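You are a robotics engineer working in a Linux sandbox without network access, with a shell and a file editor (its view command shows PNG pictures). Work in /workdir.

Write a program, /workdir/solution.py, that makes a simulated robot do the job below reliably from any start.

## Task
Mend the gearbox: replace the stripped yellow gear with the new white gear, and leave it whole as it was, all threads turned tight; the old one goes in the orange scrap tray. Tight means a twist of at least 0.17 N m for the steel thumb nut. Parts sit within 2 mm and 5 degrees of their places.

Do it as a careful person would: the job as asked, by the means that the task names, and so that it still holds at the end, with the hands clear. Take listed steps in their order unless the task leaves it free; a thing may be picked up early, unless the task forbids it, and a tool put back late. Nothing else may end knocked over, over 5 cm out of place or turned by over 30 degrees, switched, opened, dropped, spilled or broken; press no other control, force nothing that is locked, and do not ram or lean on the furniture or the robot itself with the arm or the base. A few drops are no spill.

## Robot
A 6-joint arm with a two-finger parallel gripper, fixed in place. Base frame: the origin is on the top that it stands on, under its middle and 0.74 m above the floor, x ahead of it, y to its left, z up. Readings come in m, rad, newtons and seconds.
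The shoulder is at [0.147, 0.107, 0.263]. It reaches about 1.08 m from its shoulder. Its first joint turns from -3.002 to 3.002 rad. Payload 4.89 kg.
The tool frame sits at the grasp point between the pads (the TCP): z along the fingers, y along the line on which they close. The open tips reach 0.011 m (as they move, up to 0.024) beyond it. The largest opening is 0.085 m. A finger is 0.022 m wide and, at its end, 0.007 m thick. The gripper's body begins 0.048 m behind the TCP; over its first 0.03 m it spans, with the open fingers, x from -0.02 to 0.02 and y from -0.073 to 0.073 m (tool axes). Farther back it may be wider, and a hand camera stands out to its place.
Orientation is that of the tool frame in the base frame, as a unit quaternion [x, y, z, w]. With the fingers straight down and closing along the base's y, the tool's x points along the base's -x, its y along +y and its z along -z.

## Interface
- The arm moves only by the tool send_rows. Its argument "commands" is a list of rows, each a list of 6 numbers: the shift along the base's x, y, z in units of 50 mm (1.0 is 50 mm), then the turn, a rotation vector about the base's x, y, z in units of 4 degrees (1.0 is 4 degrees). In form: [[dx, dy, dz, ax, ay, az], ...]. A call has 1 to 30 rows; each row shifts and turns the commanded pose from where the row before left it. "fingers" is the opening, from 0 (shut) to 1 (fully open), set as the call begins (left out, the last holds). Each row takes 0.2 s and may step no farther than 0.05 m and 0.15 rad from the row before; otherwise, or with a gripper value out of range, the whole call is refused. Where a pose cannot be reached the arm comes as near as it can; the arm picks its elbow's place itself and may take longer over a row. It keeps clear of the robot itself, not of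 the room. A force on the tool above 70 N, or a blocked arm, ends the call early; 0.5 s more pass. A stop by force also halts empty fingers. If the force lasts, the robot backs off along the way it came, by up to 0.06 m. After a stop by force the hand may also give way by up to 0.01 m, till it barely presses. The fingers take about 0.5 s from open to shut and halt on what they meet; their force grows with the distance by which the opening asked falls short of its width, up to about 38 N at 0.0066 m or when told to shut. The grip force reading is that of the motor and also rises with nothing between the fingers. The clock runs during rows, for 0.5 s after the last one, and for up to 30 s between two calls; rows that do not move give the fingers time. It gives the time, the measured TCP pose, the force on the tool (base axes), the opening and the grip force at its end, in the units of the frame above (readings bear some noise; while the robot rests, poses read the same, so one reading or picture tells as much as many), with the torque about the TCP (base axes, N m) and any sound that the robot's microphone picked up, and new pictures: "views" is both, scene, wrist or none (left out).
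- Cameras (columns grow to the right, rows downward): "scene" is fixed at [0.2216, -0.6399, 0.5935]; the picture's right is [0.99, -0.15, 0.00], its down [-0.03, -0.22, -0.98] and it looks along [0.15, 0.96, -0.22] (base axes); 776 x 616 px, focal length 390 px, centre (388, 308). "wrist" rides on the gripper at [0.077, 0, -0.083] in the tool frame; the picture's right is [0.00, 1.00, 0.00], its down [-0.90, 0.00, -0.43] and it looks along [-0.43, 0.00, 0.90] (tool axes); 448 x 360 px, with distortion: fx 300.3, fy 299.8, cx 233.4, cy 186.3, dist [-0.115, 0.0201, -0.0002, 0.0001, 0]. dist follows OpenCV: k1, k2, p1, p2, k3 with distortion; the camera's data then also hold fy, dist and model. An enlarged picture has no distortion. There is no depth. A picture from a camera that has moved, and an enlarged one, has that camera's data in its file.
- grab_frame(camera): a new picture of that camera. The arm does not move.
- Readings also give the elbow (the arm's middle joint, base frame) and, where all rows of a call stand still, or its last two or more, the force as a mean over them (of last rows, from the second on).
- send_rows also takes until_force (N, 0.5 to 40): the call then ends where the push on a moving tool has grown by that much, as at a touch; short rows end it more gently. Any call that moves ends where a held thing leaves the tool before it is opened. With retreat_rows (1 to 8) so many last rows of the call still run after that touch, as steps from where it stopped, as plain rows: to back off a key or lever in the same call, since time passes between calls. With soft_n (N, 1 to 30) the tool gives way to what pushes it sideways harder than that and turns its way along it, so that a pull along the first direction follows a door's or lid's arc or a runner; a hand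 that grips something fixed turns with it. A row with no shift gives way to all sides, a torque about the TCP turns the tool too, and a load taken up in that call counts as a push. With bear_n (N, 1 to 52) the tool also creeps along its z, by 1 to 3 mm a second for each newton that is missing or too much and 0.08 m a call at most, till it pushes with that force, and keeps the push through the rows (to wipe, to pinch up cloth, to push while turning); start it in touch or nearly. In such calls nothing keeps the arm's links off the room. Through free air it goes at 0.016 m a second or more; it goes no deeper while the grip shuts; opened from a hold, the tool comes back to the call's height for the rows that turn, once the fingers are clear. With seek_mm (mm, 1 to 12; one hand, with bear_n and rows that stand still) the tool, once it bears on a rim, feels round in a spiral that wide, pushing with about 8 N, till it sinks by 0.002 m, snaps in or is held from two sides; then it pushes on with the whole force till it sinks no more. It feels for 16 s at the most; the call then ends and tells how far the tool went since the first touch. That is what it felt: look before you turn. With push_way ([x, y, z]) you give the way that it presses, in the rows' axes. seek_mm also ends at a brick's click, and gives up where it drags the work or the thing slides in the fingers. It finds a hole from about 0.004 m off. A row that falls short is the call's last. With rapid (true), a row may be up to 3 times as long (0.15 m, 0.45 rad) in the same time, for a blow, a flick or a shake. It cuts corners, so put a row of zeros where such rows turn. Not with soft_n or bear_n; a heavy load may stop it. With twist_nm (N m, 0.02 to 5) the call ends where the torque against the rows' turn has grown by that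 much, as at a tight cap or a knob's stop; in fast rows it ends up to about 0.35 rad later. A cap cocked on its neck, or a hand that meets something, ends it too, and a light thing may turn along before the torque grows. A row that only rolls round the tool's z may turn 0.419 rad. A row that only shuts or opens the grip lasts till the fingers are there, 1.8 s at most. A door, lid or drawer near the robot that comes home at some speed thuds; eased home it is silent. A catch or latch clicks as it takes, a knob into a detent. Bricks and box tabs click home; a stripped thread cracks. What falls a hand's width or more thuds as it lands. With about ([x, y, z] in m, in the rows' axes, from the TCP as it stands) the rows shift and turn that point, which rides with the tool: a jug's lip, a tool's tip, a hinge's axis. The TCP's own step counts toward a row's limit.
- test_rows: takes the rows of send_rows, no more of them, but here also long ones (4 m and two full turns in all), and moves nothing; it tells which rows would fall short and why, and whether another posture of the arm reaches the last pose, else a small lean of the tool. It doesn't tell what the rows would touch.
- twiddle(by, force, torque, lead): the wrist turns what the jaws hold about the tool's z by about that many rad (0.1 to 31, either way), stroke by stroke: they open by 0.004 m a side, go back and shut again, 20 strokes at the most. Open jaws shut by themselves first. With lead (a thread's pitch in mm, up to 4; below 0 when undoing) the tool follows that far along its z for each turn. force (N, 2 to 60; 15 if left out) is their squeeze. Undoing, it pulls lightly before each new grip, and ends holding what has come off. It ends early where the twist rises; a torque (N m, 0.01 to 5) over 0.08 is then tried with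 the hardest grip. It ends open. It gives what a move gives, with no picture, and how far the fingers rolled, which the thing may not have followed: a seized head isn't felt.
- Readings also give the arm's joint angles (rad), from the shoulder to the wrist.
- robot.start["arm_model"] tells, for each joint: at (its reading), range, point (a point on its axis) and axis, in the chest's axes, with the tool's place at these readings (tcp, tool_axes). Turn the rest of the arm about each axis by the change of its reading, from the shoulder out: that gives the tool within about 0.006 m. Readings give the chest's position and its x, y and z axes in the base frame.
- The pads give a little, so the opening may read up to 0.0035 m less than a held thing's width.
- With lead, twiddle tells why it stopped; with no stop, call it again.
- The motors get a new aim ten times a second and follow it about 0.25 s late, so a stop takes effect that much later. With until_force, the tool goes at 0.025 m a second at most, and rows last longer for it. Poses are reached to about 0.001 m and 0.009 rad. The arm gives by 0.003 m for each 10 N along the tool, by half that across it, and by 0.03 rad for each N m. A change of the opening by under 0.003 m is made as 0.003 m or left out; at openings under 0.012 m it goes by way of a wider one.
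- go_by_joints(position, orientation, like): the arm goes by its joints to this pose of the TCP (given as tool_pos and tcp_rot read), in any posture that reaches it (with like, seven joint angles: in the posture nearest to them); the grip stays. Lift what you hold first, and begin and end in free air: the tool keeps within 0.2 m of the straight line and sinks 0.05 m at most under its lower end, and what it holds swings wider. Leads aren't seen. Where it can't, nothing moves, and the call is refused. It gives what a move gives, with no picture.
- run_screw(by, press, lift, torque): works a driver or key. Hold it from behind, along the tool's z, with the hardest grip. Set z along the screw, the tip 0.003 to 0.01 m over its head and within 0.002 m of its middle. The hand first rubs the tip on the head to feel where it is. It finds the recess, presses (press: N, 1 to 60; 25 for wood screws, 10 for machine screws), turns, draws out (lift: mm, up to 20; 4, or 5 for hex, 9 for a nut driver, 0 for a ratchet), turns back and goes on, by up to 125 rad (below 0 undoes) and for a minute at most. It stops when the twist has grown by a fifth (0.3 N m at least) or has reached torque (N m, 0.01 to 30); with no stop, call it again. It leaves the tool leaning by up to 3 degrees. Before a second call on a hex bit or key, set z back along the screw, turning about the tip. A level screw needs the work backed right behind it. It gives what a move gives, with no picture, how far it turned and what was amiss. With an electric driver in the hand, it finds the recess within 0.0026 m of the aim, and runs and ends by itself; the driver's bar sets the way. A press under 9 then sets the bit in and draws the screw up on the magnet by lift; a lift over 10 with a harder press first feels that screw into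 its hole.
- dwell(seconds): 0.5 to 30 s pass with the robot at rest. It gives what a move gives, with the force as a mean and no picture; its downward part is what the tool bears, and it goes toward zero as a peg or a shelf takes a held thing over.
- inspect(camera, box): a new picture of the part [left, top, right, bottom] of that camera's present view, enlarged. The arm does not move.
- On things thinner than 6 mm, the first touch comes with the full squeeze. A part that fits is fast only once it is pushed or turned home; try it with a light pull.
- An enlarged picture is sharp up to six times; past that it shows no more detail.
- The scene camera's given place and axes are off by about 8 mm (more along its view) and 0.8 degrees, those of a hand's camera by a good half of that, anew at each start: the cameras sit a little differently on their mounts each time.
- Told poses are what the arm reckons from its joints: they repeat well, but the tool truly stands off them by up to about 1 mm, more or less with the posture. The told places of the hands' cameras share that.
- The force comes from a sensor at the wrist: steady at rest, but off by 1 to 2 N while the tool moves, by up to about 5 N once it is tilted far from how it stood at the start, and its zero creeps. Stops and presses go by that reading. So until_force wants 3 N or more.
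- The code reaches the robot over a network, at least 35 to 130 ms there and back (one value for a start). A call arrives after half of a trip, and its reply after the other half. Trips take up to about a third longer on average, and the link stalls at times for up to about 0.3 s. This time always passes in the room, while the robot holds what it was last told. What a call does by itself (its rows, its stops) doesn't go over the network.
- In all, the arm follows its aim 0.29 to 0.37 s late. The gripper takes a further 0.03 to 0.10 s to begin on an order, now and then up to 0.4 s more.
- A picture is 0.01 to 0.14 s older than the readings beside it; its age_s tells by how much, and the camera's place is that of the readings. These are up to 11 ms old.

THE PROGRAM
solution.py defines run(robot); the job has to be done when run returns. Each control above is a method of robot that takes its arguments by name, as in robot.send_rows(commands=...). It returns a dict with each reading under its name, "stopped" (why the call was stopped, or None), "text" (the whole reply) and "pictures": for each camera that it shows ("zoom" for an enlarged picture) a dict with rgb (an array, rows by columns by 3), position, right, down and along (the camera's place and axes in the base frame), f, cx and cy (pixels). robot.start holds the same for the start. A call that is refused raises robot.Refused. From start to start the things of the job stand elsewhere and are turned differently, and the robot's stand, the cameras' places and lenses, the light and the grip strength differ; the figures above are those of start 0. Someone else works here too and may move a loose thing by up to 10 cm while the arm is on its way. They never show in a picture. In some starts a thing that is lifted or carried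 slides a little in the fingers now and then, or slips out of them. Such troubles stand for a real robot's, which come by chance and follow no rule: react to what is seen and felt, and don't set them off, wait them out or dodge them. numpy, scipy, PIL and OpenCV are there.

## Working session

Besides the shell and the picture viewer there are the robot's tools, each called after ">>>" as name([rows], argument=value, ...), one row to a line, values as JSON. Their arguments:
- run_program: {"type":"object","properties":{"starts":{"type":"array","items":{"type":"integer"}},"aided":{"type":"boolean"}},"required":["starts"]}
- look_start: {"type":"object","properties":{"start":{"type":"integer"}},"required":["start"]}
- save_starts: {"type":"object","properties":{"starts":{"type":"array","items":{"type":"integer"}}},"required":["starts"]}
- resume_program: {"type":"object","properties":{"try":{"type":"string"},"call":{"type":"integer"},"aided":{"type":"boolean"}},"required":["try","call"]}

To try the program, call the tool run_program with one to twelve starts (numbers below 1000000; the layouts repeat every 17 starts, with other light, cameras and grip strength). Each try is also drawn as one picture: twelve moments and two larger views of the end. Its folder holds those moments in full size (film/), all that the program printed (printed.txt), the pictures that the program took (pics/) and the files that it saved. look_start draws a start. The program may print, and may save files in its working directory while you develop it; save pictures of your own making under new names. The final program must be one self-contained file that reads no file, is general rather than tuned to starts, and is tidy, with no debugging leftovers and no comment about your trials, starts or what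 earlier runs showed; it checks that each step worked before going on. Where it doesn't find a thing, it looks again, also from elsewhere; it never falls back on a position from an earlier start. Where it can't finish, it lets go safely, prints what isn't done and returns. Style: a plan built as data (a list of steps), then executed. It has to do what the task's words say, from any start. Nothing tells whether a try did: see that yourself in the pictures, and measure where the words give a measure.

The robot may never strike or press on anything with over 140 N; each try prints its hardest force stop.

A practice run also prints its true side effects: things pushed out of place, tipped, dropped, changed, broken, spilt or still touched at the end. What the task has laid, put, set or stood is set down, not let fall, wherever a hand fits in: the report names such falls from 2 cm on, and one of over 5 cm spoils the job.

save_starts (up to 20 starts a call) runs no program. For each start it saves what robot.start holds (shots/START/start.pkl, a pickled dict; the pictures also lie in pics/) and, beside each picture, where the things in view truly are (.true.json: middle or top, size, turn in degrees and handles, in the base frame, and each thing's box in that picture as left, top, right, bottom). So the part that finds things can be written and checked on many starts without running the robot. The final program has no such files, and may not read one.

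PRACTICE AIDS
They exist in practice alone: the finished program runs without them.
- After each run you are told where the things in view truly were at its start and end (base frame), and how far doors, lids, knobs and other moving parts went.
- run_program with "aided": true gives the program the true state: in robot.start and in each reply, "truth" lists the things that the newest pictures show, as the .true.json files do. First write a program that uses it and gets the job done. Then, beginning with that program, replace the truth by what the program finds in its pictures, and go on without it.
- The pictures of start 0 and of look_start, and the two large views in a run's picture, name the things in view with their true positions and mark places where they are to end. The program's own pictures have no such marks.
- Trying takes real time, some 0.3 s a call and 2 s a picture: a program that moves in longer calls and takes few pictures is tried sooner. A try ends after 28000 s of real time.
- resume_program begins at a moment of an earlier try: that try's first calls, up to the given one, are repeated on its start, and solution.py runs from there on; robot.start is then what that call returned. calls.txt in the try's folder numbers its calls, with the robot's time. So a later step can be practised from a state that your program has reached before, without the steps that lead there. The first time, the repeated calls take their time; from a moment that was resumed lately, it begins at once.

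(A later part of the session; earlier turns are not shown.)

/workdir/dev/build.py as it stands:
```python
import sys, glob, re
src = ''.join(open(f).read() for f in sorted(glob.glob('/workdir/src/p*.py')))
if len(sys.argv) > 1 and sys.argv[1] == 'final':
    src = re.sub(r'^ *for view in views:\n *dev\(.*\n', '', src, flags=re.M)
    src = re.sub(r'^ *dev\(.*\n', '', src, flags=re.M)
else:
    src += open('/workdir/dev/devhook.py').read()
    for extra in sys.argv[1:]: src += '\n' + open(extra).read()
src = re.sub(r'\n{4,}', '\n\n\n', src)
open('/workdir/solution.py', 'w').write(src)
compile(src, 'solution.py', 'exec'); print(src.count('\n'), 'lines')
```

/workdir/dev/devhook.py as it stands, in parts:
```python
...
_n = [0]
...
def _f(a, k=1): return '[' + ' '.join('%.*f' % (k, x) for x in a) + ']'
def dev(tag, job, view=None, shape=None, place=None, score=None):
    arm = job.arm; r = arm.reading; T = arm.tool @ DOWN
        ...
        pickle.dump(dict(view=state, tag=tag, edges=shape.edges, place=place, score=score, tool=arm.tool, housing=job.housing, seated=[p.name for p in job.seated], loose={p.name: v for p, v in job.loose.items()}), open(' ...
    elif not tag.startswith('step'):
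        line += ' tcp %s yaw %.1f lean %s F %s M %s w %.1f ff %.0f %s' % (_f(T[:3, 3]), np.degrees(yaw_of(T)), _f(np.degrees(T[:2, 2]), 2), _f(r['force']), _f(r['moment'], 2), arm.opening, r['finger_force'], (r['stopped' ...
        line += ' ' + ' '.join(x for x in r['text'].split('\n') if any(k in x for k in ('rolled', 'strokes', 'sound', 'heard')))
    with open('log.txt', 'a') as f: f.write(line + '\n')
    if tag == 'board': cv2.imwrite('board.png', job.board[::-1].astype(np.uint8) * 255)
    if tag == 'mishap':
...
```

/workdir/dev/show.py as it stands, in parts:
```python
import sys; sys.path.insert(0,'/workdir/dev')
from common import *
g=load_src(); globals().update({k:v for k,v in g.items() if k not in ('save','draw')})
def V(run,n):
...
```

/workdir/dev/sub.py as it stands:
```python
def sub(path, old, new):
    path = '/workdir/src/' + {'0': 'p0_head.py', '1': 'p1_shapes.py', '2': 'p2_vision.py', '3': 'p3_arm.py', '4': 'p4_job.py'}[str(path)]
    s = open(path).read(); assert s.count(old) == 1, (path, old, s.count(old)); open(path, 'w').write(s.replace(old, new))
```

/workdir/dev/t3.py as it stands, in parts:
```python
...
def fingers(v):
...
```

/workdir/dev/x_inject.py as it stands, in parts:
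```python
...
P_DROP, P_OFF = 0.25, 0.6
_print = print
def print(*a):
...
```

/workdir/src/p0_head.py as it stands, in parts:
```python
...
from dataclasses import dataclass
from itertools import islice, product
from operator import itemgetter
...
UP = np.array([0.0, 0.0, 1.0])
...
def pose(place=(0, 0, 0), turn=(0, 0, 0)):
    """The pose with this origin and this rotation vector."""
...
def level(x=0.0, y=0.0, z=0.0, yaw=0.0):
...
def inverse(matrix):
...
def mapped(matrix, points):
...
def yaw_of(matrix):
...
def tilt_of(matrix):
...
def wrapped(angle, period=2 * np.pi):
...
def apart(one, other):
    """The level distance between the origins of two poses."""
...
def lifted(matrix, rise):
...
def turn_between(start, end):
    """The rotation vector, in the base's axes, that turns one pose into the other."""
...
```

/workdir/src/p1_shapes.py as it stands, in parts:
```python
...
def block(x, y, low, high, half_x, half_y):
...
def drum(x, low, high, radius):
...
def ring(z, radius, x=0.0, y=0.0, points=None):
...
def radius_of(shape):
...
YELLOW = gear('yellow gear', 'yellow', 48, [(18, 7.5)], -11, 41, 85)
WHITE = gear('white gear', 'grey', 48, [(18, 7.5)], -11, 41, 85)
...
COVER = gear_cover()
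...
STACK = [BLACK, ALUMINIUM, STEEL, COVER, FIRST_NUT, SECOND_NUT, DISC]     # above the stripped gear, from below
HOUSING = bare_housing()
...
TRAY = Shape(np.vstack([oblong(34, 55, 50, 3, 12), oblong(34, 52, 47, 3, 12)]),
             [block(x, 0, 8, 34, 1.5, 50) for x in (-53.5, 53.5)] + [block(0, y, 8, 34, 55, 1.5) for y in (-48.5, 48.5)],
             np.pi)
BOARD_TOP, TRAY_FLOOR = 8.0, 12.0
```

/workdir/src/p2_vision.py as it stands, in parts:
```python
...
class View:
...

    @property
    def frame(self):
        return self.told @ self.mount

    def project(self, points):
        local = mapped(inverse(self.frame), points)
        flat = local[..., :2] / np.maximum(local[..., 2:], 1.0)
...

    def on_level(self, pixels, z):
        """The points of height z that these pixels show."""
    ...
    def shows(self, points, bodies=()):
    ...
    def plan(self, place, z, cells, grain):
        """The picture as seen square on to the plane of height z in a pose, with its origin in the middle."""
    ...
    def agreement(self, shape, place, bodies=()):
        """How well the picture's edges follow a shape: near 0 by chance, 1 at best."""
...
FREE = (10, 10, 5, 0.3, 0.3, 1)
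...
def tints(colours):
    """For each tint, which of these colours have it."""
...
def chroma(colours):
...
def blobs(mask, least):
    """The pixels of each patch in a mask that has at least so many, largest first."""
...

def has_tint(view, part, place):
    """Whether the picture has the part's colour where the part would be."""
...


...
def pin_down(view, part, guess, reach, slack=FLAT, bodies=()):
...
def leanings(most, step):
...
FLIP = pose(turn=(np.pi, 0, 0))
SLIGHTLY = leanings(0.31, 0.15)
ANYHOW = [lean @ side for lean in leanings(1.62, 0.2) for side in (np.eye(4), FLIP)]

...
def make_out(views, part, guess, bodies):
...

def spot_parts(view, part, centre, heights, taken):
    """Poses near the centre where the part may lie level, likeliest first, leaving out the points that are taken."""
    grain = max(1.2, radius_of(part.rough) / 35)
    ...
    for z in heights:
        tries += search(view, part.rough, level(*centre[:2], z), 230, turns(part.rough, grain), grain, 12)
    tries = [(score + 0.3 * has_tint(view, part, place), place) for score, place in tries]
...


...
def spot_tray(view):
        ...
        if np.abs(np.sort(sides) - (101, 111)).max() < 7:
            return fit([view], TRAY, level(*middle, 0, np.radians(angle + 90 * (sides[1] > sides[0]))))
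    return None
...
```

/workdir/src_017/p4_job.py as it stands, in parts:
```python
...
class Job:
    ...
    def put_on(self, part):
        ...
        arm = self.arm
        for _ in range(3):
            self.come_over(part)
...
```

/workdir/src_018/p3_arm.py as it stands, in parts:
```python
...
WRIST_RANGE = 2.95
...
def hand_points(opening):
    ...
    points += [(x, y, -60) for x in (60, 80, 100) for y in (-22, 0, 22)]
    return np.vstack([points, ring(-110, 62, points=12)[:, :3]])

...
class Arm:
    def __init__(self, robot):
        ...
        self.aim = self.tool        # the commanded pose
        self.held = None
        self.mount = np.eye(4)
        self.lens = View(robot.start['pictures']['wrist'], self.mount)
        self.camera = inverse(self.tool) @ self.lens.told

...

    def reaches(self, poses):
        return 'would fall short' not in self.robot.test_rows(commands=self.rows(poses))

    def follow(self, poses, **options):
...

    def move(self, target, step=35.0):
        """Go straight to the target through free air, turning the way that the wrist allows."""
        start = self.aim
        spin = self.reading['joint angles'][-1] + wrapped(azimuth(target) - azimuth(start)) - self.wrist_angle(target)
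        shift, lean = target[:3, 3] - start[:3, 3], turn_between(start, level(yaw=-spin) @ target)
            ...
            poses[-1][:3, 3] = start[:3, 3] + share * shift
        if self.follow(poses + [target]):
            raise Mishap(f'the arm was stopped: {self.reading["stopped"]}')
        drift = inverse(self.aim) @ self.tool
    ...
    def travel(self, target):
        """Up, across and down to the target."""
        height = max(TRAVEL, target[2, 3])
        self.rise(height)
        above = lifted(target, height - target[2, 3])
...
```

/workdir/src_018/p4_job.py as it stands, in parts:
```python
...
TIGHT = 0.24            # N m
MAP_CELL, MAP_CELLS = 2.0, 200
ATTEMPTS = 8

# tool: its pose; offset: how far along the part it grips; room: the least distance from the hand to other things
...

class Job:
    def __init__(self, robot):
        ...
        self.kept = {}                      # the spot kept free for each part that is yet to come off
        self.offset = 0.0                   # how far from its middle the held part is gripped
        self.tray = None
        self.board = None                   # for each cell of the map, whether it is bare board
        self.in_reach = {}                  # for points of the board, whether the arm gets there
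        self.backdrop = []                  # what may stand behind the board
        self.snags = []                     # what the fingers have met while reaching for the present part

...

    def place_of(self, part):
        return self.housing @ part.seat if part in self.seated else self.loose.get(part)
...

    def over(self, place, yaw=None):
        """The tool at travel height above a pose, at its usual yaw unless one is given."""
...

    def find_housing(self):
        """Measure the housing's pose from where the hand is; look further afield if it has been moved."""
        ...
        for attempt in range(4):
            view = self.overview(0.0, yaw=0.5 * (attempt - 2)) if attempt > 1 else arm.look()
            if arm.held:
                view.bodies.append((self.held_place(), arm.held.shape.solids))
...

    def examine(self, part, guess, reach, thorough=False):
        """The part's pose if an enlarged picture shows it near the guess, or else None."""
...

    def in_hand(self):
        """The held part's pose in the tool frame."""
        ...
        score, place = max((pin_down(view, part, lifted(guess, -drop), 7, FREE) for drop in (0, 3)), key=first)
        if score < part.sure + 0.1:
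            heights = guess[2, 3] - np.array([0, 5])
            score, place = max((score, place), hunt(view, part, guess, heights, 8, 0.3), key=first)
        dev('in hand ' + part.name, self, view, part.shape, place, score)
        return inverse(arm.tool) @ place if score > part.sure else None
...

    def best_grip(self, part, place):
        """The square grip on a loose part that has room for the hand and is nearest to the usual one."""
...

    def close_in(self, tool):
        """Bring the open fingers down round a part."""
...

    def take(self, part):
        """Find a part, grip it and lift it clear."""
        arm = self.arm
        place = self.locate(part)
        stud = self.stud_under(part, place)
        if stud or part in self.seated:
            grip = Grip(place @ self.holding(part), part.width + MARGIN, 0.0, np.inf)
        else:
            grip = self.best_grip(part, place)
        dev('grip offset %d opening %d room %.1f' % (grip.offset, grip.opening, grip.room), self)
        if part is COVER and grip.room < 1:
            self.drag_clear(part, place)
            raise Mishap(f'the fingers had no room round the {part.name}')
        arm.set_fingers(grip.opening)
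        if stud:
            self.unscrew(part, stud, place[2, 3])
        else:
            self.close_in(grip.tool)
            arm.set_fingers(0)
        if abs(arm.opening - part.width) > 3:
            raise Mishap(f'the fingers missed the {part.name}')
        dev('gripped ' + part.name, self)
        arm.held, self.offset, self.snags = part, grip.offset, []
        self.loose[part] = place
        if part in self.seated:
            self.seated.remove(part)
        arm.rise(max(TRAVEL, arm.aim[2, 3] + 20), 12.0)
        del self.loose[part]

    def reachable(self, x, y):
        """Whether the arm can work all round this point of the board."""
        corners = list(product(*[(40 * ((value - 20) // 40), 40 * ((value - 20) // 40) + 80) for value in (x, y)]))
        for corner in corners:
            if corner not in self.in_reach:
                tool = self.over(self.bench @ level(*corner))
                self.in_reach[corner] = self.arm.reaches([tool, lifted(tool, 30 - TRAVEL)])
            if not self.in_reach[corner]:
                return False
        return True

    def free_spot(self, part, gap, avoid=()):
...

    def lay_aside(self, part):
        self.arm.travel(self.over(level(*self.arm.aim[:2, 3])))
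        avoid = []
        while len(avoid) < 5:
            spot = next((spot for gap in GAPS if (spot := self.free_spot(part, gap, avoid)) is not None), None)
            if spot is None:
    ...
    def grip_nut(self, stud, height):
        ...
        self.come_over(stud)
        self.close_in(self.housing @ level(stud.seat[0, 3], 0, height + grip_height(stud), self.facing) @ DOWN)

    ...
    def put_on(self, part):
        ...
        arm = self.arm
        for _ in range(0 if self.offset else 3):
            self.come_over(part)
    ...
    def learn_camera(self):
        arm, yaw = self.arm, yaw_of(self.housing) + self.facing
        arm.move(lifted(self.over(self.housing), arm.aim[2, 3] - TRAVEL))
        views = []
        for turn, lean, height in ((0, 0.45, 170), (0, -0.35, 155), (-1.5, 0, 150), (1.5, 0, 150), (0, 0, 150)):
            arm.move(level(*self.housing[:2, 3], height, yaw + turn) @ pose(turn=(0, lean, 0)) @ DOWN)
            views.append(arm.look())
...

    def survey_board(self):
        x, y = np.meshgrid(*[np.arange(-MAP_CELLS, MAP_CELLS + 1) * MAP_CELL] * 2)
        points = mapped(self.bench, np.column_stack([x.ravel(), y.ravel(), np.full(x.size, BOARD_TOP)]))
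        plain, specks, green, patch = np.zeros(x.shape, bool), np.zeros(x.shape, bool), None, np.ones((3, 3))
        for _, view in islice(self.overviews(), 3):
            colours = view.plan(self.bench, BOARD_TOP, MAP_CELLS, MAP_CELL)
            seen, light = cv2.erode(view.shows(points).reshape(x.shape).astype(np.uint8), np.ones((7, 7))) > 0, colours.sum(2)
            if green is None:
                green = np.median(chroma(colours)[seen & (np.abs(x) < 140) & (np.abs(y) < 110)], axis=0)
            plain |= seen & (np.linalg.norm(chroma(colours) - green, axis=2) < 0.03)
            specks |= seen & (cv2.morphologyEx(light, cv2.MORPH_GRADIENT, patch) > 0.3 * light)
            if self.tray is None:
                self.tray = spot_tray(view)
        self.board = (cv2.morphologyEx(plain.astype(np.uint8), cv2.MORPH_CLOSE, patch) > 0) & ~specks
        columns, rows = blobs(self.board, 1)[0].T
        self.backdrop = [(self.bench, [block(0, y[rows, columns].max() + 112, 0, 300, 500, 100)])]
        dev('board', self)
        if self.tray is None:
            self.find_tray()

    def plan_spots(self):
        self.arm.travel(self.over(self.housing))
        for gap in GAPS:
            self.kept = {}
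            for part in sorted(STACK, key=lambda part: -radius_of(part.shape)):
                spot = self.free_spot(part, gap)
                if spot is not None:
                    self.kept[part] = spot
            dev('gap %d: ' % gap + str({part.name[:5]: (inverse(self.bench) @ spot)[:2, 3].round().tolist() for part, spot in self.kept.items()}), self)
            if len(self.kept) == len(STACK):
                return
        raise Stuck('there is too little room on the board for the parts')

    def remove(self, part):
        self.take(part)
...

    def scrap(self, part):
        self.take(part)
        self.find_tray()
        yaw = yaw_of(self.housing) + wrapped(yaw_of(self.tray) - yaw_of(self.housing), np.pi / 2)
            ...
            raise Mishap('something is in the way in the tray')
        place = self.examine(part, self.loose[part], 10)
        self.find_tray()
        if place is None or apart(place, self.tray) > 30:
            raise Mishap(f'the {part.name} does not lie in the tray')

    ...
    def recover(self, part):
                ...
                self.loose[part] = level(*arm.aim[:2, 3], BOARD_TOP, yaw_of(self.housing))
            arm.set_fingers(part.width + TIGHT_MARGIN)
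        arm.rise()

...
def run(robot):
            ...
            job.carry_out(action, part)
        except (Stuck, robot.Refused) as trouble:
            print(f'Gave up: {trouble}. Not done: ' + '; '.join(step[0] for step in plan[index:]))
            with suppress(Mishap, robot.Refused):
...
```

```bash
cd /workdir && PYTHONPATH=dev python - <<'E'
from sub import sub
sub(2, "SLIGHTLY = leanings(0.31, 0.15)\n", "")
# ---- arm
sub(3, "    return np.vstack([points, ring(-110, 62, points=12)[:, :3]])", "    return np.vstack([points] + [ring(z, 62, points=12)[:, :3] for z in (-110, -240)])")
sub(3, '''        self.held = None
        self.mount''', '''        self.held = None
        self.headroom = 0.0         # how much higher than usual the held part has to be carried
        self.backdrop = []          # what may stand behind the board
        self.mount''')
sub(3, '''    def reaches(self, poses):
        return 'would fall short' not in self.robot.test_rows(commands=self.rows(poses))
''', '''    def reaches(self, target):
        above = lifted(target, max(0.0, TRAVEL - target[2, 3]))
        return 'would fall short' not in self.robot.test_rows(commands=self.rows(self.route(above)[::4] + [above, target]))
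''')
sub(3, '''    def move(self, target, step=35.0):
        """Go straight to the target through free air, turning the way that the wrist allows."""
        start = self.aim
''', '''    def route(self, target, step=35.0):
        """Poses on the straight way to the target, turning the way that the wrist allows."""
        start = self.aim
''')
sub(3, '''        if self.follow(poses + [target]):
            raise''', '''        return poses + [target]

    def move(self, target, step=35.0):
        """Go to the target through free air."""
        poses, hand = self.route(target, step), hand_points(self.opening)
        gaps = [clearance(mapped(each, hand), self.backdrop) for each in [self.aim, *poses]]
        if min(gaps) < min(gaps[0], 0) - 1:
            raise OutOfReach('the hand would touch what stands behind the board')
        if self.follow(poses):
            raise''')
sub(3, '''        height = max(TRAVEL, target[2, 3])
        self.rise(height)''', '''        height = max(TRAVEL + (self.headroom if self.held else 0.0), target[2, 3])
        self.rise(height)''')

s = open('src/p4_job.py').read()
def cut(start, end, new):
    global s
    a = s.index(start); b = s.index(end, a)
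    s = s[:a] + new + s[b:]
def rep(old, new):
    global s
    assert s.count(old) == 1, (old, s.count(old)); s = s.replace(old, new)

cut('ATTEMPTS = 8', 'class Job:', '''LEANS = (-0.65, 1.0)    # how far the hand may lean near the board, with its camera down and with it up
ATTEMPTS = 10

# how far along a part the fingers grip it, how far they lean from its axis, and how far their tips pass its waist
Hold = namedtuple('Hold', 'offset lean depth')
# tool: its pose; room: the least distance from the hand to other things
Grip = namedtuple('Grip', 'tool opening hold room')


def square(part):
    """The usual hold on a part."""
    return Hold(0.0, 0.0, part.waist - TIP_GAP - (1.0 if part.threaded else 0.0))


def holding(part, hold, yaw):
    """The tool's pose in a part that it has this hold on."""
    slant = pose(turn=(0, hold.lean, 0))
    return level(hold.offset, 0, part.waist, yaw) @ slant @ level(z=tip_reach(part.width) - hold.depth) @ DOWN


def leftover(hold):
    """How far from upright a part stays when it is set down from this hold."""
    return hold.lean - np.clip(hold.lean, *LEANS)


''')
rep("        self.offset = 0.0                   # how far from its middle the held part is gripped\n",
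    "        self.hold = None                    # on the part in the hand\n")
rep("        self.backdrop = []                  # what may stand behind the board\n", "")
rep("        self.in_reach = {} ", "        self.green = None                   # the board's colour\n        self.ground = []                    # the board and the table\n        self.in_reach = {} ")
cut('    def over(self', '    def find_housing', '''    def over(self, place):
        """The tool at travel height and at its usual yaw above a pose."""
        return level(place[0, 3], place[1, 3], max(TRAVEL, place[2, 3] + 50), yaw_of(self.housing) + self.facing) @ DOWN

    def held_place(self):
        """Where the held part is if it hasn't slid in the fingers."""
        return self.arm.tool @ inverse(holding(self.arm.held, self.hold, self.facing))

    def bare(self, points):
        """Which of these points lay over bare board at the outset."""
        cells = np.rint(mapped(inverse(self.bench), points)[:, :2] / MAP_CELL).astype(int) + MAP_CELLS
        return self.board[tuple(np.clip(cells, 0, 2 * MAP_CELLS).T[::-1])]

    def hover(self, place, yaw=0.0, lean=0.2, distance=340):
        """Bring the camera high above a pose, or as near to that as is safe."""
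        x, y, z = mapped(inverse(self.bench), place[:3, 3])
        point = mapped(self.bench, (np.clip(x, -260, 260), np.clip(y, -140, 20), z))
        with suppress(OutOfReach):
            self.arm.travel(self.arm.gaze(point, distance, yaw_of(self.bench) + self.facing + yaw, lean))

    def overviews(self, near=None, yaw=0.0):
        """Pictures of the whole board and the poses that they are of, beginning near a pose."""
        stations = [self.bench @ level(x, -20, BOARD_TOP) for x in (0, 220, -220)]
        for station in stations if near is None else [level(*near[:2, 3], BOARD_TOP)] + stations:
            self.hover(station, yaw)
            yield station, self.arm.look()

''')
rep('''            view = self.overview(0.0, yaw=0.5 * (attempt - 2)) if attempt > 1 else arm.look()
''', '''            if attempt > 1:
                self.hover(self.bench, 0.5 * (attempt - 2))
            view = arm.look()
''')
cut('    def examine(self', '    def in_hand', '''    def examine(self, part, guess, reach):
        """The part's pose if an enlarged picture shows it near the guess and in its plane, or else None."""
        view = self.arm.zoom(mapped(guess, part.rim * UP), radius_of(part.shape) + reach + 4)
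        bodies = self.bodies(without=part)
        score, place = pin_down(view, part, guess, reach, bodies=bodies)
        free_score, free_place = pin_down(view, part, place, 1.5, FREE, bodies)
        if free_score > score + 0.12:
            off = inverse(place) @ free_place
            score = free_score if abs(off[2, 3]) < 1.5 and tilt_of(off) < 0.07 else 0.0
        dev('examine ' + part.name, self, view, part.shape, place, score)
        return place if score > part.sure else None

    def study(self, part, guess):
        """The part's pose if pictures from several sides show it, lying in any way, near the guess; or else None."""
        views = []
        for yaw, lean in [(0, 0.4)] + [(yaw, -0.3) for yaw in np.radians([0, 45, 90, 135])]:
            self.hover(guess, yaw, lean, 310)
            views.append(self.arm.zoom(part.middle(guess), radius_of(part.shape) + 40))
        score, place = make_out(views, part, guess, self.bodies(without=part))
        dev('study ' + part.name, self, views, part.shape, place, score, guess)
        other = any(np.linalg.norm(self.place_of(each)[:3, 3] - place[:3, 3]) < 6
                    for each in (*self.seated, *self.loose) if each is not part)
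        return place if score > 0.8 * part.sure and not other else None

    def sits(self, part):
        """Whether the part is on its seat, seen with the hand above it."""
        seat = self.housing @ part.seat
        place = self.examine(part, seat, 4)
        return (place is not None and apart(place, seat) < 1.5
                and (part is not COVER or abs(wrapped(yaw_of(place) - yaw_of(seat))) < 0.05))

    def patches(self, view, part):
        """The poses of what a picture shows on the board other than the board and the things that are known."""
        plain = np.linalg.norm(chroma(view.plan(self.bench, BOARD_TOP, MAP_CELLS, MAP_CELL)) - self.green, axis=2) < 0.04
        seen = np.zeros(self.board.shape, np.uint8)
        seen[self.board] = view.shows(mapped(self.bench, MAP[self.board]), self.bodies(without=part))
        odd = cv2.morphologyEx(cv2.erode(seen, np.ones((5, 5))) & ~plain, cv2.MORPH_OPEN, np.ones((2, 2)))
        boxes = [cv2.minAreaRect(MAP[cells[:, 1], cells[:, 0], :2].astype(np.float32)) for cells in blobs(odd, 25)]
        return [self.bench @ level(*middle, BOARD_TOP + 8, long_way(sides, angle)) for middle, sides, angle in boxes[:3]]

    def sightings(self, part):
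        """Search for a loose part, giving its pose or None after each close look."""
        known = [self.loose[part]] if part in self.loose else []
        taken = [mapped(self.place_of(other), other.rim * UP)
                 for other in (*self.seated, *self.loose) if other is not part and other is not COVER]
        for yaw in (0.0, np.pi / 2):
            patches, hints, studied = [], [], []
            for station, view in self.overviews(*known, yaw=yaw):
                spots = [spot for spot in spot_parts(view, part, station, (BOARD_TOP, 45, 80), taken)
                         if clearance(spot[None, :3, 3], self.arm.backdrop) > 0][:2]
                dev('spots ' + part.name, self, view, part.rough, (spots + [station])[0], 0)
                for spot in spots:
                    top = view.on_level(view.project(mapped(spot, part.rim * UP)), BOARD_TOP + part.rim)[0]
                    yield self.examine(part, level(*top[:2], BOARD_TOP, yaw_of(spot)), 12)
                patches, hints = patches + self.patches(view, part), hints + spots[:1]
            on_gearbox = [self.housing @ level(x, 0, 65) for x in (0, -50, 50)]
            for guess in patches + known + hints[:1] + on_gearbox + hints[1:]:
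                if all(np.linalg.norm((guess - other)[:3, 3]) > 20 for other in studied):
                    studied.append(guess)
                    yield self.study(part, guess)

    def look_for(self, part):
        place = next((place for place in self.sightings(part) if place is not None), None)
        if place is None:
            raise Stuck(f'the {part.name} is not to be seen')
        self.loose[part] = place

    def confirm(self, part):
        """Come above a loose part and measure its pose there; false if it isn't seen where it was."""
        guess, place = self.loose[part], None
        if tilt_of(guess) < 0.5:
            tool = self.best_grip(part, guess).tool
            with suppress(OutOfReach):
                self.arm.travel(tool @ level(z=max(TRAVEL - tool[2, 3], 30) / tool[2, 2]))
                place = self.examine(part, guess, 10)
        self.loose[part] = guess if place is None else place
        return place is not None

    def locate(self, part):
        """Find a part and measure its pose."""
        if part in self.seated:
            self.come_over(part)
            if self.sits(part):
                return self.housing @ part.seat
            self.loose[part] = self.place_of(part)
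            self.seated.remove(part)
        if not self.confirm(part):
            self.look_for(part)
            self.confirm(part)
        return self.loose[part]

    def find_tray(self):
        near = None if self.tray is None else level(*self.tray[:2, 3], 0, yaw_of(self.bench) + self.facing) @ level(70)
        for yaw in (0.0, np.pi / 2):
            for _, view in self.overviews(near, yaw):
                tray = spot_tray(view)
                if tray is not None:
                    dev('tray', self, view, TRAY, tray, view.agreement(TRAY, tray))
                    self.tray = tray
                    return
        raise Stuck('the scrap tray is not to be seen')

''')
cut('''        if score < part.sure + 0.1:
            heights''', "        dev('in hand", '')
cut('    def best_grip', '    def close_in', '''    def grips(self, part, place):
        """The holds on a loose part that the hand can take, each with the tool's pose and its turn from the usual."""
        if part is COVER:
            usual, turned = self.facing, (-0.2, -0.1, 0.0, 0.1, 0.2)
            holds = [square(part)._replace(offset=offset) for offset in range(-60, 61, 10)]
        else:
            usual, turned = self.facing + yaw_of(self.housing) - yaw_of(place), np.radians(np.arange(-165, 181, 15))
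            holds = [square(part)]
        holds += [Hold(0.0, lean, depth) for lean in np.radians(np.arange(-168, 181, 12)) if lean for depth in (0, 3, 6)]
        for hold, turn in product(holds, turned):
            tool = place @ holding(part, hold, usual + turn)
            if tilt_of(tool @ DOWN) < -LEANS[0] and abs(self.arm.wrist_angle(tool)) < WRIST_RANGE:
                yield hold, tool, turn

    def best_grip(self, part, place):
        """The grip on a loose part that has room for the hand and is nearest to the usual one."""
        obstacles, rated = self.bodies(without=part) + self.arm.backdrop + self.snags, []
        for (hold, tool, turn), margin in product(self.grips(part, place), (MARGIN, TIGHT_MARGIN)):
            opening = part.width + margin
            hand = mapped(tool, hand_points(opening))
            room = min(clearance(hand, obstacles), 8 + 8 * min(clearance(hand, self.ground), 0))
            tips = [(x, side * (opening / 2 + y), tip_reach(opening))
                    for x in range(-12, 13, 3) for y in (2, 5, 8) for side in (-1, 1)]
            merit = 10 * min(room, 1.5) + room + margin + 20 * self.bare(mapped(tool, tips)).mean()
            merit -= abs(hold.offset) / 2 + 40 * abs(tool[2, 1])
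            merit -= 100 * abs(turn) if part is COVER else abs(self.arm.wrist_angle(tool) - self.arm.wrist_angle(self.over(place)))
            if hold.lean:
                merit -= 36 - min(hold.depth, 4) + 3 * abs(hold.lean) + 25 * abs(leftover(hold))
            rated.append((merit, Grip(tool, opening, hold, room)))
        for _, grip in sorted(rated, key=first, reverse=True)[:60]:
            if self.arm.reaches(grip.tool):
                return grip
        return Grip(self.over(place), part.width + MARGIN, square(part), -np.inf)

    def drag_clear(self, part, place):
        """Press the shut fingers on a part that they can't get round, and slide it away from what is near."""
        arm, obstacles = self.arm, self.bodies(without=part) + self.arm.backdrop + self.snags
        outline, middle = mapped(place, part.shape.edges[:, :3]), part.middle(place)
        top = outline[np.linalg.norm(outline[:, :2] - middle[:2], axis=1) < 20, 2].max()
        shift = max(ring(0, 30, points=12)[:, :3],
                    key=lambda shift: np.mean([clearance(piece + shift, obstacles) for piece in np.array_split(outline, 8)]))
        tool = level(*middle[:2], top + tip_reach(0), yaw_of(self.housing) + self.facing) @ DOWN
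        arm.set_fingers(0)
        arm.travel(lifted(tool, 15))
        if arm.feel(lifted(tool, -10), 1, 4):
            arm.feel(lifted(arm.aim, -2), 1, 15)
            arm.feel(level(*shift) @ arm.aim, 2, 15)
            self.loose[part], self.snags = level(*shift) @ place, []
        dev('dragged', self)
        arm.rise()

''')
cut('    def take(self', '    def lay_aside', '''    def take(self, part):
        """Find a part, take the usual hold on it and lift it clear."""
        arm = self.arm
        place = self.locate(part)
        stud = self.stud_under(part, place)
        if stud or part in self.seated:
            grip = Grip(place @ holding(part, square(part), self.facing), part.width + MARGIN, square(part), np.inf)
        else:
            grip = self.best_grip(part, place)
        dev('grip %s opening %d room %.1f' % (np.round(grip.hold, 2), grip.opening, grip.room), self)
        if grip.room < 0.5:
            self.drag_clear(part, place)
            raise Mishap(f'the fingers had no room round the {part.name}')
        arm.set_fingers(grip.opening)
        if stud:
            self.unscrew(part, stud, place[2, 3])
        else:
            self.close_in(grip.tool)
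            arm.set_fingers(0)
        if abs(arm.opening - part.width) > 1.2:
            raise Mishap(f'the fingers missed the {part.name}')
        dev('gripped ' + part.name, self)
        arm.held, self.hold, self.snags = part, grip.hold, []
        arm.headroom = 0.0 if grip.hold == square(part) and tilt_of(place) < 0.1 else 30.0
        self.loose[part] = place
        if part in self.seated:
            self.seated.remove(part)
        arm.rise(max(TRAVEL + arm.headroom, arm.aim[2, 3] + 20), 12.0)
        del self.loose[part]
        if grip.hold != square(part):
            raise Mishap(f'the {part.name} has to be laid straight first')

    def reachable(self, x, y):
        """Whether the arm can work all round this point of the board."""
        corners = list(product(*[(40 * ((value - 20) // 40), 40 * ((value - 20) // 40) + 80) for value in (x, y)]))
        for corner in corners:
            if corner not in self.in_reach:
                self.in_reach[corner] = self.arm.reaches(lifted(self.over(self.bench @ level(*corner)), 30 - TRAVEL))
            if not self.in_reach[corner]:
                return False
        return True

    def landing(self, part, hold):
        """The tool's pose above a spot when it touches down there with a part, held as upright as can be."""
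        tool = holding(part, hold._replace(lean=hold.lean - leftover(hold)), self.facing)
        outline = mapped(tool @ inverse(holding(part, hold, self.facing)), part.shape.edges[:, :3])
        return lifted(tool, -np.vstack([outline, mapped(tool, hand_points(part.width))])[:, 2].min())

    def free_spot(self, part, hold, gap, avoid=()):
        """The pose nearest to its seat where a part lies on bare board with this gap round it and the fingers."""
        half = np.array([radius_of(part.shape) + (20 if hold.lean else 2), part.width / 2 + 16])
        bare = cv2.erode(self.board.astype(np.uint8), np.ones(2 * (half[::-1] / MAP_CELL).astype(int) + 1))
        spots = [(x, y) for x, y, _ in MAP[::5, ::5][bare[::5, ::5] > 0] if abs(x) <= 280]
        footprint = [(x * half[0], y * half[1], 0) for x in np.linspace(-1, 1, 13) for y in np.linspace(-1, 1, 9)]
        tool = self.landing(part, hold)
        points = np.vstack([footprint, mapped(tool, hand_points(part.width + MARGIN))])
        obstacles = self.bodies(without=part) + self.arm.backdrop + [(spot, [drum(0, 0, 30, 30)]) for spot in avoid]
        obstacles += [(spot, other.shape.solids) for other, spot in self.kept.items() if other is not part]
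        for x, y in sorted(spots, key=lambda point: apart(self.bench @ level(*point), self.housing @ part.seat)):
            spot = self.bench @ level(x, y, BOARD_TOP)
            if (clearance(mapped(spot, points), obstacles) > gap and self.reachable(x, y)
                    and (not hold.lean or self.arm.reaches(spot @ tool))):
                return spot
        return None

    def set_down(self, part, spot, leeway=5.5):
        """Lower the held part on to a spot and let go; false, and still holding it, if something lies there."""
        arm = self.arm
        tool = spot @ self.landing(part, self.hold)
        arm.travel(lifted(tool, 36))
        if arm.feel(lifted(tool, 10), 4, 8) or not arm.feel(lifted(tool, -10), 1, 4):
            return False
        dev('touch %.1f ' % (arm.tool[2, 3] - tool[2, 3]) + part.name, self)
        if arm.tool[2, 3] > tool[2, 3] + leeway:
            return False
        arm.set_fingers(part.width + 10)
        self.loose[part] = spot
        arm.rise()
        return True

''')
rep("        self.arm.travel(self.over(level(*self.arm.aim[:2, 3])))\n        avoid = []", "        avoid = []")
rep("self.free_spot(part, gap, avoid)", "self.free_spot(part, self.hold, gap, avoid)")
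rep("spot = self.free_spot(part, gap)", "spot = self.free_spot(part, square(part), gap)")
rep("self.close_in(self.housing @ level(stud.seat[0, 3], 0, height + grip_height(stud), self.facing) @ DOWN)",
    "self.close_in(self.housing @ level(stud.seat[0, 3], 0, height) @ holding(stud, square(stud), self.facing))")
rep("for _ in range(0 if self.offset else 3):", "for _ in range(3):")
cut('    def survey_board', '    def remove', '''    def survey_board(self):
        plain, specks, patch = np.zeros(MAP.shape[:2], bool), np.zeros(MAP.shape[:2], bool), np.ones((3, 3))
        for _, view in self.overviews():
            colours = view.plan(self.bench, BOARD_TOP, MAP_CELLS, MAP_CELL)
            seen = view.shows(mapped(self.bench, MAP.reshape(-1, 3))).reshape(plain.shape)
            seen, light = cv2.erode(seen.astype(np.uint8), np.ones((7, 7))) > 0, colours.sum(2)
            if self.green is None:
                self.green = np.median(chroma(colours)[seen & (np.abs(MAP) < (140, 110, np.inf)).all(2)], axis=0)
            plain |= seen & (np.linalg.norm(chroma(colours) - self.green, axis=2) < 0.03)
            specks |= seen & (cv2.morphologyEx(light, cv2.MORPH_GRADIENT, patch) > 0.3 * light)
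            if self.tray is None:
                self.tray = spot_tray(view)
        self.board = (cv2.morphologyEx(plain.astype(np.uint8), cv2.MORPH_CLOSE, patch) > 0) & ~specks
        corners = MAP[tuple(blobs(self.board, 1)[0].T[::-1])]
        (x, y, _), (half_x, half_y, _) = (corners.max(0) + corners.min(0)) / 2, np.ptp(corners, axis=0) / 2
        self.ground = [(self.bench, [block(x, y, 0, BOARD_TOP, half_x, half_y), block(0, 0, -10, 0, 1000, 1000)])]
        self.arm.backdrop = [(self.bench, [block(0, y + half_y + 112, 0, 300, 500, 100)])]
        dev('board', self)
        if self.tray is None:
            self.find_tray()

    def plan_spots(self):
        for gap in GAPS:
            self.kept = {}
            for part in sorted(STACK, key=lambda part: -radius_of(part.shape)):
                spot = self.free_spot(part, square(part), gap)
                if spot is not None:
                    self.kept[part] = spot
            dev('gap %d: ' % gap + str({part.name[:5]: (inverse(self.bench) @ spot)[:2, 3].round().tolist() for part, spot in self.kept.items()}), self)
            if len(self.kept) == len(STACK):
                return
        raise Stuck('there is too little room on the board for the parts')

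''')
rep("MAP_CELL, MAP_CELLS = 2.0, 200\n", "MAP_CELL, MAP_CELLS = 2.0, 200\nMAP = np.dstack(np.broadcast_arrays(*np.meshgrid(*[np.arange(-MAP_CELLS, MAP_CELLS + 1) * MAP_CELL] * 2), BOARD_TOP))\n")
rep("grip.hold != square(part):", "grip.hold != square(part):")
open('src/p4_job.py', 'w').write(s)
sub(0, "from itertools import islice, product", "from itertools import product")
sub(2, '''def has_tint(''', '''def long_way(sides, angle):
    """The yaw of the longer side of a rectangle as OpenCV gives it."""
    return np.radians(angle + 90 * (sides[1] > sides[0]))


def has_tint(''')
sub(2, "level(*middle, 0, np.radians(angle + 90 * (sides[1] > sides[0])))", "level(*middle, 0, long_way(sides, angle))")
sub(2, "def spot_parts(view, part, centre, heights, taken):", "def spot_parts(view, part, near, heights, taken):")
sub(2, '"""Poses near the centre where', '"""Poses near another where')
sub(2, "level(*centre[:2], z), 230", "level(*near[:2, 3], z), 230")
E
grep -n "grip_height\|self.holding\|self.offset\|self.backdrop\|overview(" src/*.py; python dev/build.py
```

```text
src/p3_arm.py:66:        self.backdrop = []          # what may stand behind the board
src/p3_arm.py:128:        gaps = [clearance(mapped(each, hand), self.backdrop) for each in [self.aim, *poses]]
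1445 lines
```

```bash
cd /workdir && PYTHONPATH=dev python - <<'E'
from sub import sub
sub(4, '''            hand = mapped(tool, hand_points(opening))
            room = min(clearance(hand, obstacles), 8 + 8 * min(clearance(hand, self.ground), 0))
''', '''            room = min(8, clearance(mapped(tool, hand_points(opening)), obstacles),
                       8 * clearance(mapped(tool, hand_points(part.width)), self.ground))
''')
sub(4, '''            merit = 10 * min(room, 1.5) + room + margin + 20 * self.bare(mapped(tool, tips)).mean()
            merit -= abs(hold.offset) / 2 + 40 * abs(tool[2, 1])
            merit -= 100 * abs(turn) if part is COVER else abs(self.arm.wrist_angle(tool) - self.arm.wrist_angle(self.over(place)))
''', '''            merit = 10 * min(room, 1.5) + room + margin + 20 * self.bare(mapped(tool, tips)).mean() + 60 * (room > 1)
            merit -= abs(hold.offset) / 2 + 100 * skew + 40 * abs(tool[2, 1]) + abs(wrapped(hand_yaw(tool) - self.yaw))
''')
sub(4, "for (hold, tool, turn), margin in product(", "for (hold, tool, skew), margin in product(")
sub(4, '''        """The holds on a loose part that the hand can take, each with the tool's pose and its turn from the usual."""
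        if part is COVER:
            usual, turned = self.facing, (-0.2, -0.1, 0.0, 0.1, 0.2)
            holds = [square(part)._replace(offset=offset) for offset in range(-60, 61, 10)]
        else:
            usual, turned = self.facing + yaw_of(self.housing) - yaw_of(place), np.radians(np.arange(-165, 181, 15))
            holds = [square(part)]
''', '''        """The holds that the hand can take on a loose part, each with the tool's pose and the pads' skew to its sides."""
        if part is COVER:
            ways = [(self.facing + skew, abs(skew)) for skew in (-0.2, -0.1, 0.0, 0.1, 0.2)]
            holds = [square(part)._replace(offset=offset) for offset in range(-60, 61, 10)]
        else:
            ways = [(self.yaw - yaw_of(place) + turn, 0.0) for turn in np.radians(np.arange(0, 360, 15))]
            holds = [square(part)]
''')
sub(4, '''        for hold, turn in product(holds, turned):
            tool = place @ holding(part, hold, usual + turn)
''', '''        for hold, (yaw, skew) in product(holds, ways):
            tool = place @ holding(part, hold, yaw)
''')
sub(4, "                yield hold, tool, turn\n", "                yield hold, tool, skew\n")
sub(4, '''    def place_of(self, part):''', '''    @property
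    def yaw(self):
        """The hand's usual yaw."""
        return yaw_of(self.housing) + self.facing

    def place_of(self, part):''')
sub(4, "max(TRAVEL, place[2, 3] + 50), yaw_of(self.housing) + self.facing) @ DOWN", "max(TRAVEL, place[2, 3] + 50), self.yaw) @ DOWN")
sub(4, "top + tip_reach(0), yaw_of(self.housing) + self.facing) @ DOWN", "top + tip_reach(0), self.yaw) @ DOWN")
sub(4, "        arm, yaw = self.arm, yaw_of(self.housing) + self.facing\n", "        arm = self.arm\n")
sub(4, "height, yaw + turn)", "height, self.yaw + turn)")
sub(4, '''    def plan_spots(self):
''', '''    def plan_spots(self):
        self.arm.travel(self.over(self.housing))
''')
sub(4, '''    def scrap(self, part):
        self.take(part)
''', '''    def in_tray(self, place):
        self.find_tray()
        return place is not None and apart(place, self.tray) < 40

    def scrap(self, part):
        if part in self.loose and self.in_tray(self.locate(part)):
            return
        self.take(part)
''')
sub(4, '''        place = self.examine(part, self.loose[part], 10)
        self.find_tray()
        if place is None or apart(place, self.tray) > 30:
            raise''', '''        if not self.in_tray(self.examine(part, self.loose[part], 10)):
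            raise''')
sub(4, '''            arm.set_fingers(part.width + TIGHT_MARGIN)
        arm.rise()''', '''            if arm.reading['finger_force'] > 5:
                arm.set_fingers(max(part.width, arm.opening) + TIGHT_MARGIN)
        arm.rise()''')
sub(4, '''        except (Stuck, robot.Refused) as trouble:
''', '''        except Exception as trouble:
            dev('gave up', job)
''')
s = open('dev/devhook.py').read()
a, b = s.index('def dev('), s.index("    elif not tag.startswith('step')")
s = s[:a] + '''def _pack(view):
    state = {k: v for k, v in vars(view).items() if k not in ('image', 'flow', 'bodies', 'rgb')}
    state['png'] = cv2.imencode('.png', view.rgb)[1]
    state['bodies'] = [(p, [tuple(s) for s in ss]) for p, ss in view.bodies]
    return state
def _truth(job, word=None, rep=None):
    rep = rep or job.robot.grab_frame(camera='wrist')
    return [(t['name'], t.get('centre'), t.get('yaw'), t.get('tilt')) for t in rep.get('truth') or [] if word is None or word in t['name']]
def _word(name): return {'first': 'nut', 'second': 'nut', 'steel': 'steel output', 'blue': 'cover', 'red': 'disc'}.get(name.split()[0], name.split()[0])
def dev(tag, job, view=None, shape=None, place=None, score=None, guess=None):
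    arm = job.arm; r = arm.reading; T = arm.tool @ DOWN
    line = '%6.1f %s' % (r['clock'], tag)
    if tag == 'gave up':
        import traceback
        line += traceback.format_exc()[-600:]
    if view is not None:
        _n[0] += 1
        views = view if isinstance(view, list) else [view]
        line += ' #%d s=%.2f at %s yaw %.1f tilt %.1f' % (_n[0], score, _f(place[:3, 3]), np.degrees(yaw_of(place)), np.degrees(tilt_of(place)))
        if 'hand' in tag: line += ' rel ' + _f((inverse(arm.tool) @ place)[:3, 3], 2) + _f(np.degrees((inverse(T) @ place)[:2, 2]))
        if 'calib' in tag: line += ' mount ' + _f(view.mount[:3, 3]) + _f(np.degrees(turn_between(np.eye(4), view.mount)), 2)
        truth = None
        if 'study' in tag:
            truth = _truth(job, _word(tag[6:])); line += ' guess %s truth %s' % (_f(guess[:3, 3], 0), [t[1:] for t in truth])
        pickle.dump(dict(view=_pack(views[0]), more=[_pack(v) for v in views[1:]], guess=guess, truth=truth, tag=tag, edges=shape.edges, place=place, score=score, tool=arm.tool, housing=job.housing, bench=job.bench, tray=job.tray, seated=[p.name for p in job.seated], loose={p.name: v for p, v in job.loose.items()}), open('v%03d.pkl' % _n[0], 'wb'))
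''' + s[b:]
s = s.replace("if tag == 'board': cv2.imwrite('board.png', job.board[::-1].astype(np.uint8) * 255)", "if tag == 'board': cv2.imwrite('board.png', job.board[::-1].astype(np.uint8) * 255); pickle.dump(dict(board=job.board, green=job.green, mount=arm.mount, bench=job.bench, ground=[(p, [tuple(s) for s in ss]) for p, ss in job.ground + arm.backdrop]), open('board.pkl', 'wb'))")
s = s[:s.index("        with open('log.txt', 'a') as f:\n            for t in rep")] + '''        with open('log.txt', 'a') as f: f.write('        truth ' + ' | '.join('%s %s %s %s' % t for t in _truth(job, None, rep) if t[3] or any(w in t[0] for w in _now)) + '\\n')
    if tag.startswith('step'): _now[:] = [_word(p.name) for p in (WHITE, YELLOW, *STACK) if p.name in tag]
_now = []
_print = print
def print(*a):
    with open('log.txt', 'a') as f: f.write('PRINT ' + ' '.join(map(str, a))[:150] + '\\n')
    if 'again' not in a[0]: _print(a[0][:110])
'''
open('dev/devhook.py', 'w').write(s)
s = open('dev/x_inject.py').read(); open('dev/x_inject.py', 'w').write(s[:s.index('_print = print')])
E
cat > dev/x_drops.py <<'E'
_follow = Arm.follow
_st = {'armed': False}
def follow(self, poses, **options):
    job, rng = _st.get('job'), _st.get('rng')
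    if self.held and _st['armed'] and not options and apart(poses[-1], self.aim) > 40:
        local = np.array([(inverse(job.housing) @ p)[:2, 3] for p in poses[:-1]])
        zone = np.flatnonzero((np.abs(local) < (112, 58)).all(1))
        if len(zone):
            k = int(rng.choice(zone)); part = self.held; _st['armed'] = False
            if k: _follow(self, poses[:k])
            with open('log.txt', 'a') as f: f.write('INJECT drop %s at %s\n' % (part.name, local[k].round()))
            self.held = None
            _follow(self, poses[k:k + 3], fingers=(part.width + 4) / 85)
            _follow(self, [self.aim] * 3, fingers=0)
            self.held = part; self.check_hold(); return False
    return _follow(self, poses, **options)
Arm.follow = follow
def _carry(job, part):
    if _st['armed']:
        job.take(part); job.arm.travel(job.over(job.housing @ part.seat)); job.lay_aside(part)
    else: job.remove(part)
def run(robot):
    job = _st['job'] = Job(robot); _st['rng'] = np.random.default_rng(int(abs(robot.start['tool_pos'][0]) * 1e4))
    for name, action, part in make_plan()[:5]:
        dev('step ' + name, job); job.carry_out(action, part)
    out = []
    for part in (*reversed(STACK), YELLOW, WHITE):
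        dev('step drop ' + part.name, job); _st['armed'] = True; t = job.arm.reading['clock']
        try:
            job.carry_out(_carry if part is WHITE else Job.remove, part); res = 'ok'
        except Exception as e:
            dev('gave up', job); res = 'FAIL'
            with suppress(Exception): job.let_go()
            job.loose.pop(part, None); job.snags = []
        truth = _truth(job, _word(part.name)) if res == 'ok' else None
        with open('log.txt', 'a') as f: f.write('RESULT %s %s %.0f s %s\n' % (part.name, res, job.arm.reading['clock'] - t, truth))
        out.append(part.name[:3] + ':' + res)
        if job.arm.reading['clock'] > 3000: break
    job.withdraw(); _print(' '.join(out))
E
python dev/build.py dev/x_drops.py
cat > /tmp/e.py <<'E'
import sys,time; sys.path.insert(0,'/workdir/dev')
from show import *
import collections
P={p.name:p for p in (WHITE,YELLOW,*STACK)}
out=collections.defaultdict(list)
for run in ('017_start101','017_start102','017_start103','017_start105','017_start107','017_start111','018_start127'):
  for f in sorted(glob.glob(f'/workdir/runs/{run}/v*.pkl')):
    d=pickle.load(open(f,'rb')); tag=d['tag']
    if tag.startswith('in hand') or tag=='examine blue cover' or 'nut' in tag and 'exam' in tag:
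        if d['score']<.5: continue
        v,d=V(run,int(f[-7:-4])); part=P[tag.replace('in hand ','').replace('examine ','')]
        if 'hand' in tag:
            guess=d['tool']@inverse(holding(part,square(part),0.))
            s,p=max((pin_down(v,part,lifted(guess,-k),7,FREE) for k in (0,3)),key=first)
        else:
            bodies=[(d['housing'],HOUSING.solids)]+[(d['housing']@P[n].seat,P[n].shape.solids) for n in d['seated'] if n!=part.name]
            s,p=pin_down(v,part,d['place']@level(2,1,0,.04),6,bodies=bodies)
        out[tag].append((s,s-d['score'],np.linalg.norm((p-d['place'])[:3,3]),abs(wrapped(yaw_of(p)-yaw_of(d['place']),part.shape.period))))
for k,x in out.items(): x=np.array(x); print(k,len(x),'min s %.2f  ds %.2f..%.2f  dmax %.2f yaw %.2f'%(x[:,0].min(),x[:,1].min(),x[:,1].max(),x[:,2].max(),x[:,3].max()))
E
python /tmp/e.py
```

```text
1514 lines
examine second thumb nut 28 min s 0.85  ds -0.00..0.00  dmax 0.00 yaw 0.00
examine first thumb nut 28 min s 0.83  ds -0.00..0.00  dmax 0.00 yaw 0.00
examine blue cover 33 min s 0.86  ds -0.00..0.00  dmax 0.01 yaw 0.00
in hand white gear 7 min s 0.77  ds 0.00..0.00  dmax 0.00 yaw 0.00
in hand black gear 7 min s 0.65  ds 0.00..0.00  dmax 0.00 yaw 0.00
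in hand aluminium gear 7 min s 0.76  ds 0.00..0.00  dmax 0.00 yaw 0.00
in hand steel gear 7 min s 0.64  ds 0.00..0.00  dmax 0.00 yaw 0.00
in hand blue cover 6 min s 0.89  ds 0.00..0.00  dmax 0.00 yaw 0.00
in hand first thumb nut 6 min s 0.85  ds -0.00..0.00  dmax 0.01 yaw 0.00
in hand second thumb nut 6 min s 0.82  ds -0.00..0.00  dmax 0.02 yaw 0.00
in hand red disc 6 min s 0.89  ds 0.00..0.00  dmax 0.00 yaw 0.00
```

```bash
cd /workdir && cat > dev/fake.py <<'E'
import sys,time; sys.path.insert(0,'/workdir/dev')
from show import *
P={p.name:p for p in (WHITE,YELLOW,*STACK)}
g['dev']=lambda *a,**k:None
class R:
    start=pickle.load(open('/workdir/shots/0/start.pkl','rb'))
    def test_rows(self,commands): assert len(commands)<=30; return ''
def J(run,n):
    v,d=V(run,n); j=Job(R()); j.housing=d['housing']; j.bench=d.get('bench',d['housing']); j.tray=d.get('tray')
    j.seated=[P[x] for x in d['seated']]; j.loose={P[k]:x for k,x in d['loose'].items()}
    j.board=cv2.imread(f'/workdir/runs/{run}/board.png',0)[::-1]>0
    j.ground=[(j.bench,[block(0,-20,0,8,310,160),block(0,0,-10,0,1000,1000)])]; j.arm.backdrop=[(j.bench,[block(0,252,0,300,500,100)])]
    return j,v,d
E
cat > /tmp/f.py <<'E'
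import sys; sys.path.insert(0,'/workdir/dev')
from fake import *
j,v,d=J('018_start113',47)
j.green=np.median(chroma(v.image)[tints(v.image)['green']],axis=0)
t=time.time(); print([p[:3,3] for p in j.patches(v,BLACK)],time.time()-t)
def at(part,x,y,zmid,tilt,az): return pose((x,y,zmid),np.radians(tilt)*np.array([np.cos(az),np.sin(az),0]))@level(z=-part.waist)
for part,pl in ((BLACK,at(BLACK,700,-20,12,0,0)),(BLACK,at(BLACK,700,-20,22,180,0)),(BLACK,at(BLACK,700,-20,32,90,0)),(BLACK,at(BLACK,700,-20,32,90,1.5)),(STEEL,at(STEEL,720,20,24,130,1)),(FIRST_NUT,at(FIRST_NUT,720,20,20,90,1)),(FIRST_NUT,at(FIRST_NUT,720,20,13,180,1)),(FIRST_NUT,at(FIRST_NUT,443,80,21,147,1.5)),(BLACK,at(BLACK,650,52,16,13,1)),(COVER,at(COVER,545,40,15,12,0)),(COVER,at(COVER,700,-40,12,0,0)),(BLACK,at(BLACK,700,215,12,0,0))):
    t=time.time(); gr=j.best_grip(part,pl); t1=time.time()-t
    sp=j.free_spot(part,gr.hold,10); T=j.landing(part,gr.hold)
    print(part.name,'tilt %.0f'%np.degrees(tilt_of(pl)),'| lean %.0f depth %.0f off %.0f open %.0f room %.1f world lean %.0f yaw %.0f | left %.0f landing z %.1f'%(np.degrees(gr.hold.lean),gr.hold.depth,gr.hold.offset,gr.opening,gr.room,np.degrees(tilt_of(gr.tool@DOWN)),np.degrees(hand_yaw(gr.tool)),np.degrees(leftover(gr.hold)),T[2,3]),None if sp is None else sp[:2,3],'%.1fs %.1fs'%(t1,time.time()-t-t1))
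v,d=V('018_start114',47); t=time.time(); print(make_out([v,v],BLACK,d['place'],[])[0],time.time()-t)
E
python /tmp/f.py
```

```text
[array([640.43,   3.33,  15.7 ])] 0.33342528343200684
black gear tilt 0 | lean 0 depth 2 off 0 open 59 room 8.0 world lean 0 yaw 1 | left 0 landing z 23.0 [684.94  37.4 ] 1.8s 0.2s
black gear tilt 180 | lean 144 depth 6 off 0 open 59 room 8.0 world lean 36 yaw -1 | left 87 landing z 32.3 [694.94  37.51] 1.8s 0.2s
black gear tilt 90 | lean 60 depth 3 off 0 open 59 room 4.2 world lean 30 yaw 90 | left 3 landing z 20.6 [694.94  37.51] 0.6s 0.1s
black gear tilt 90 | lean 60 depth 6 off 0 open 59 room 8.0 world lean 31 yaw 172 | left 3 landing z 20.6 [694.94  37.51] 0.4s 0.2s
steel gear tilt 130 | lean 96 depth 6 off 0 open 53 room 8.0 world lean 34 yaw 147 | left 39 landing z 24.8 [694.83  47.51] 0.5s 0.3s
first thumb nut tilt 90 | lean 60 depth 3 off 0 open 38 room 8.0 world lean 31 yaw 142 | left 3 landing z 21.9 [365.07  23.88] 0.5s 0.3s
first thumb nut tilt 180 | lean 156 depth 0 off 0 open 38 room 6.6 world lean 24 yaw 4 | left 99 landing z 25.6 [365.18  13.88] 1.3s 0.4s
first thumb nut tilt 147 | lean -120 depth 0 off 0 open 38 room 2.4 world lean 27 yaw -3 | left -83 landing z 31.5 [403.64 154.31] 0.8s 0.1s
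black gear tilt 13 | lean 0 depth 2 off 0 open 59 room 8.0 world lean 13 yaw -45 | left 0 landing z 23.0 [684.94  37.4 ] 1.0s 0.1s
blue cover tilt 12 | lean 0 depth 2 off 0 open 36 room -0.4 world lean 12 yaw 0 | left 0 landing z 24.9 [545.28   5.86] 0.3s 0.0s
blue cover tilt 0 | lean 0 depth 2 off 0 open 44 room 8.0 world lean 0 yaw 0 | left 0 landing z 24.9 [545.28   5.86] 0.5s 0.0s
black gear tilt 0 | lean -12 depth 0 off 0 open 59 room 2.1 world lean 12 yaw 76 | left 0 landing z 24.6 [694.94  37.51] 1.1s 0.2s
0.2605579001984752 6.139751195907593
```

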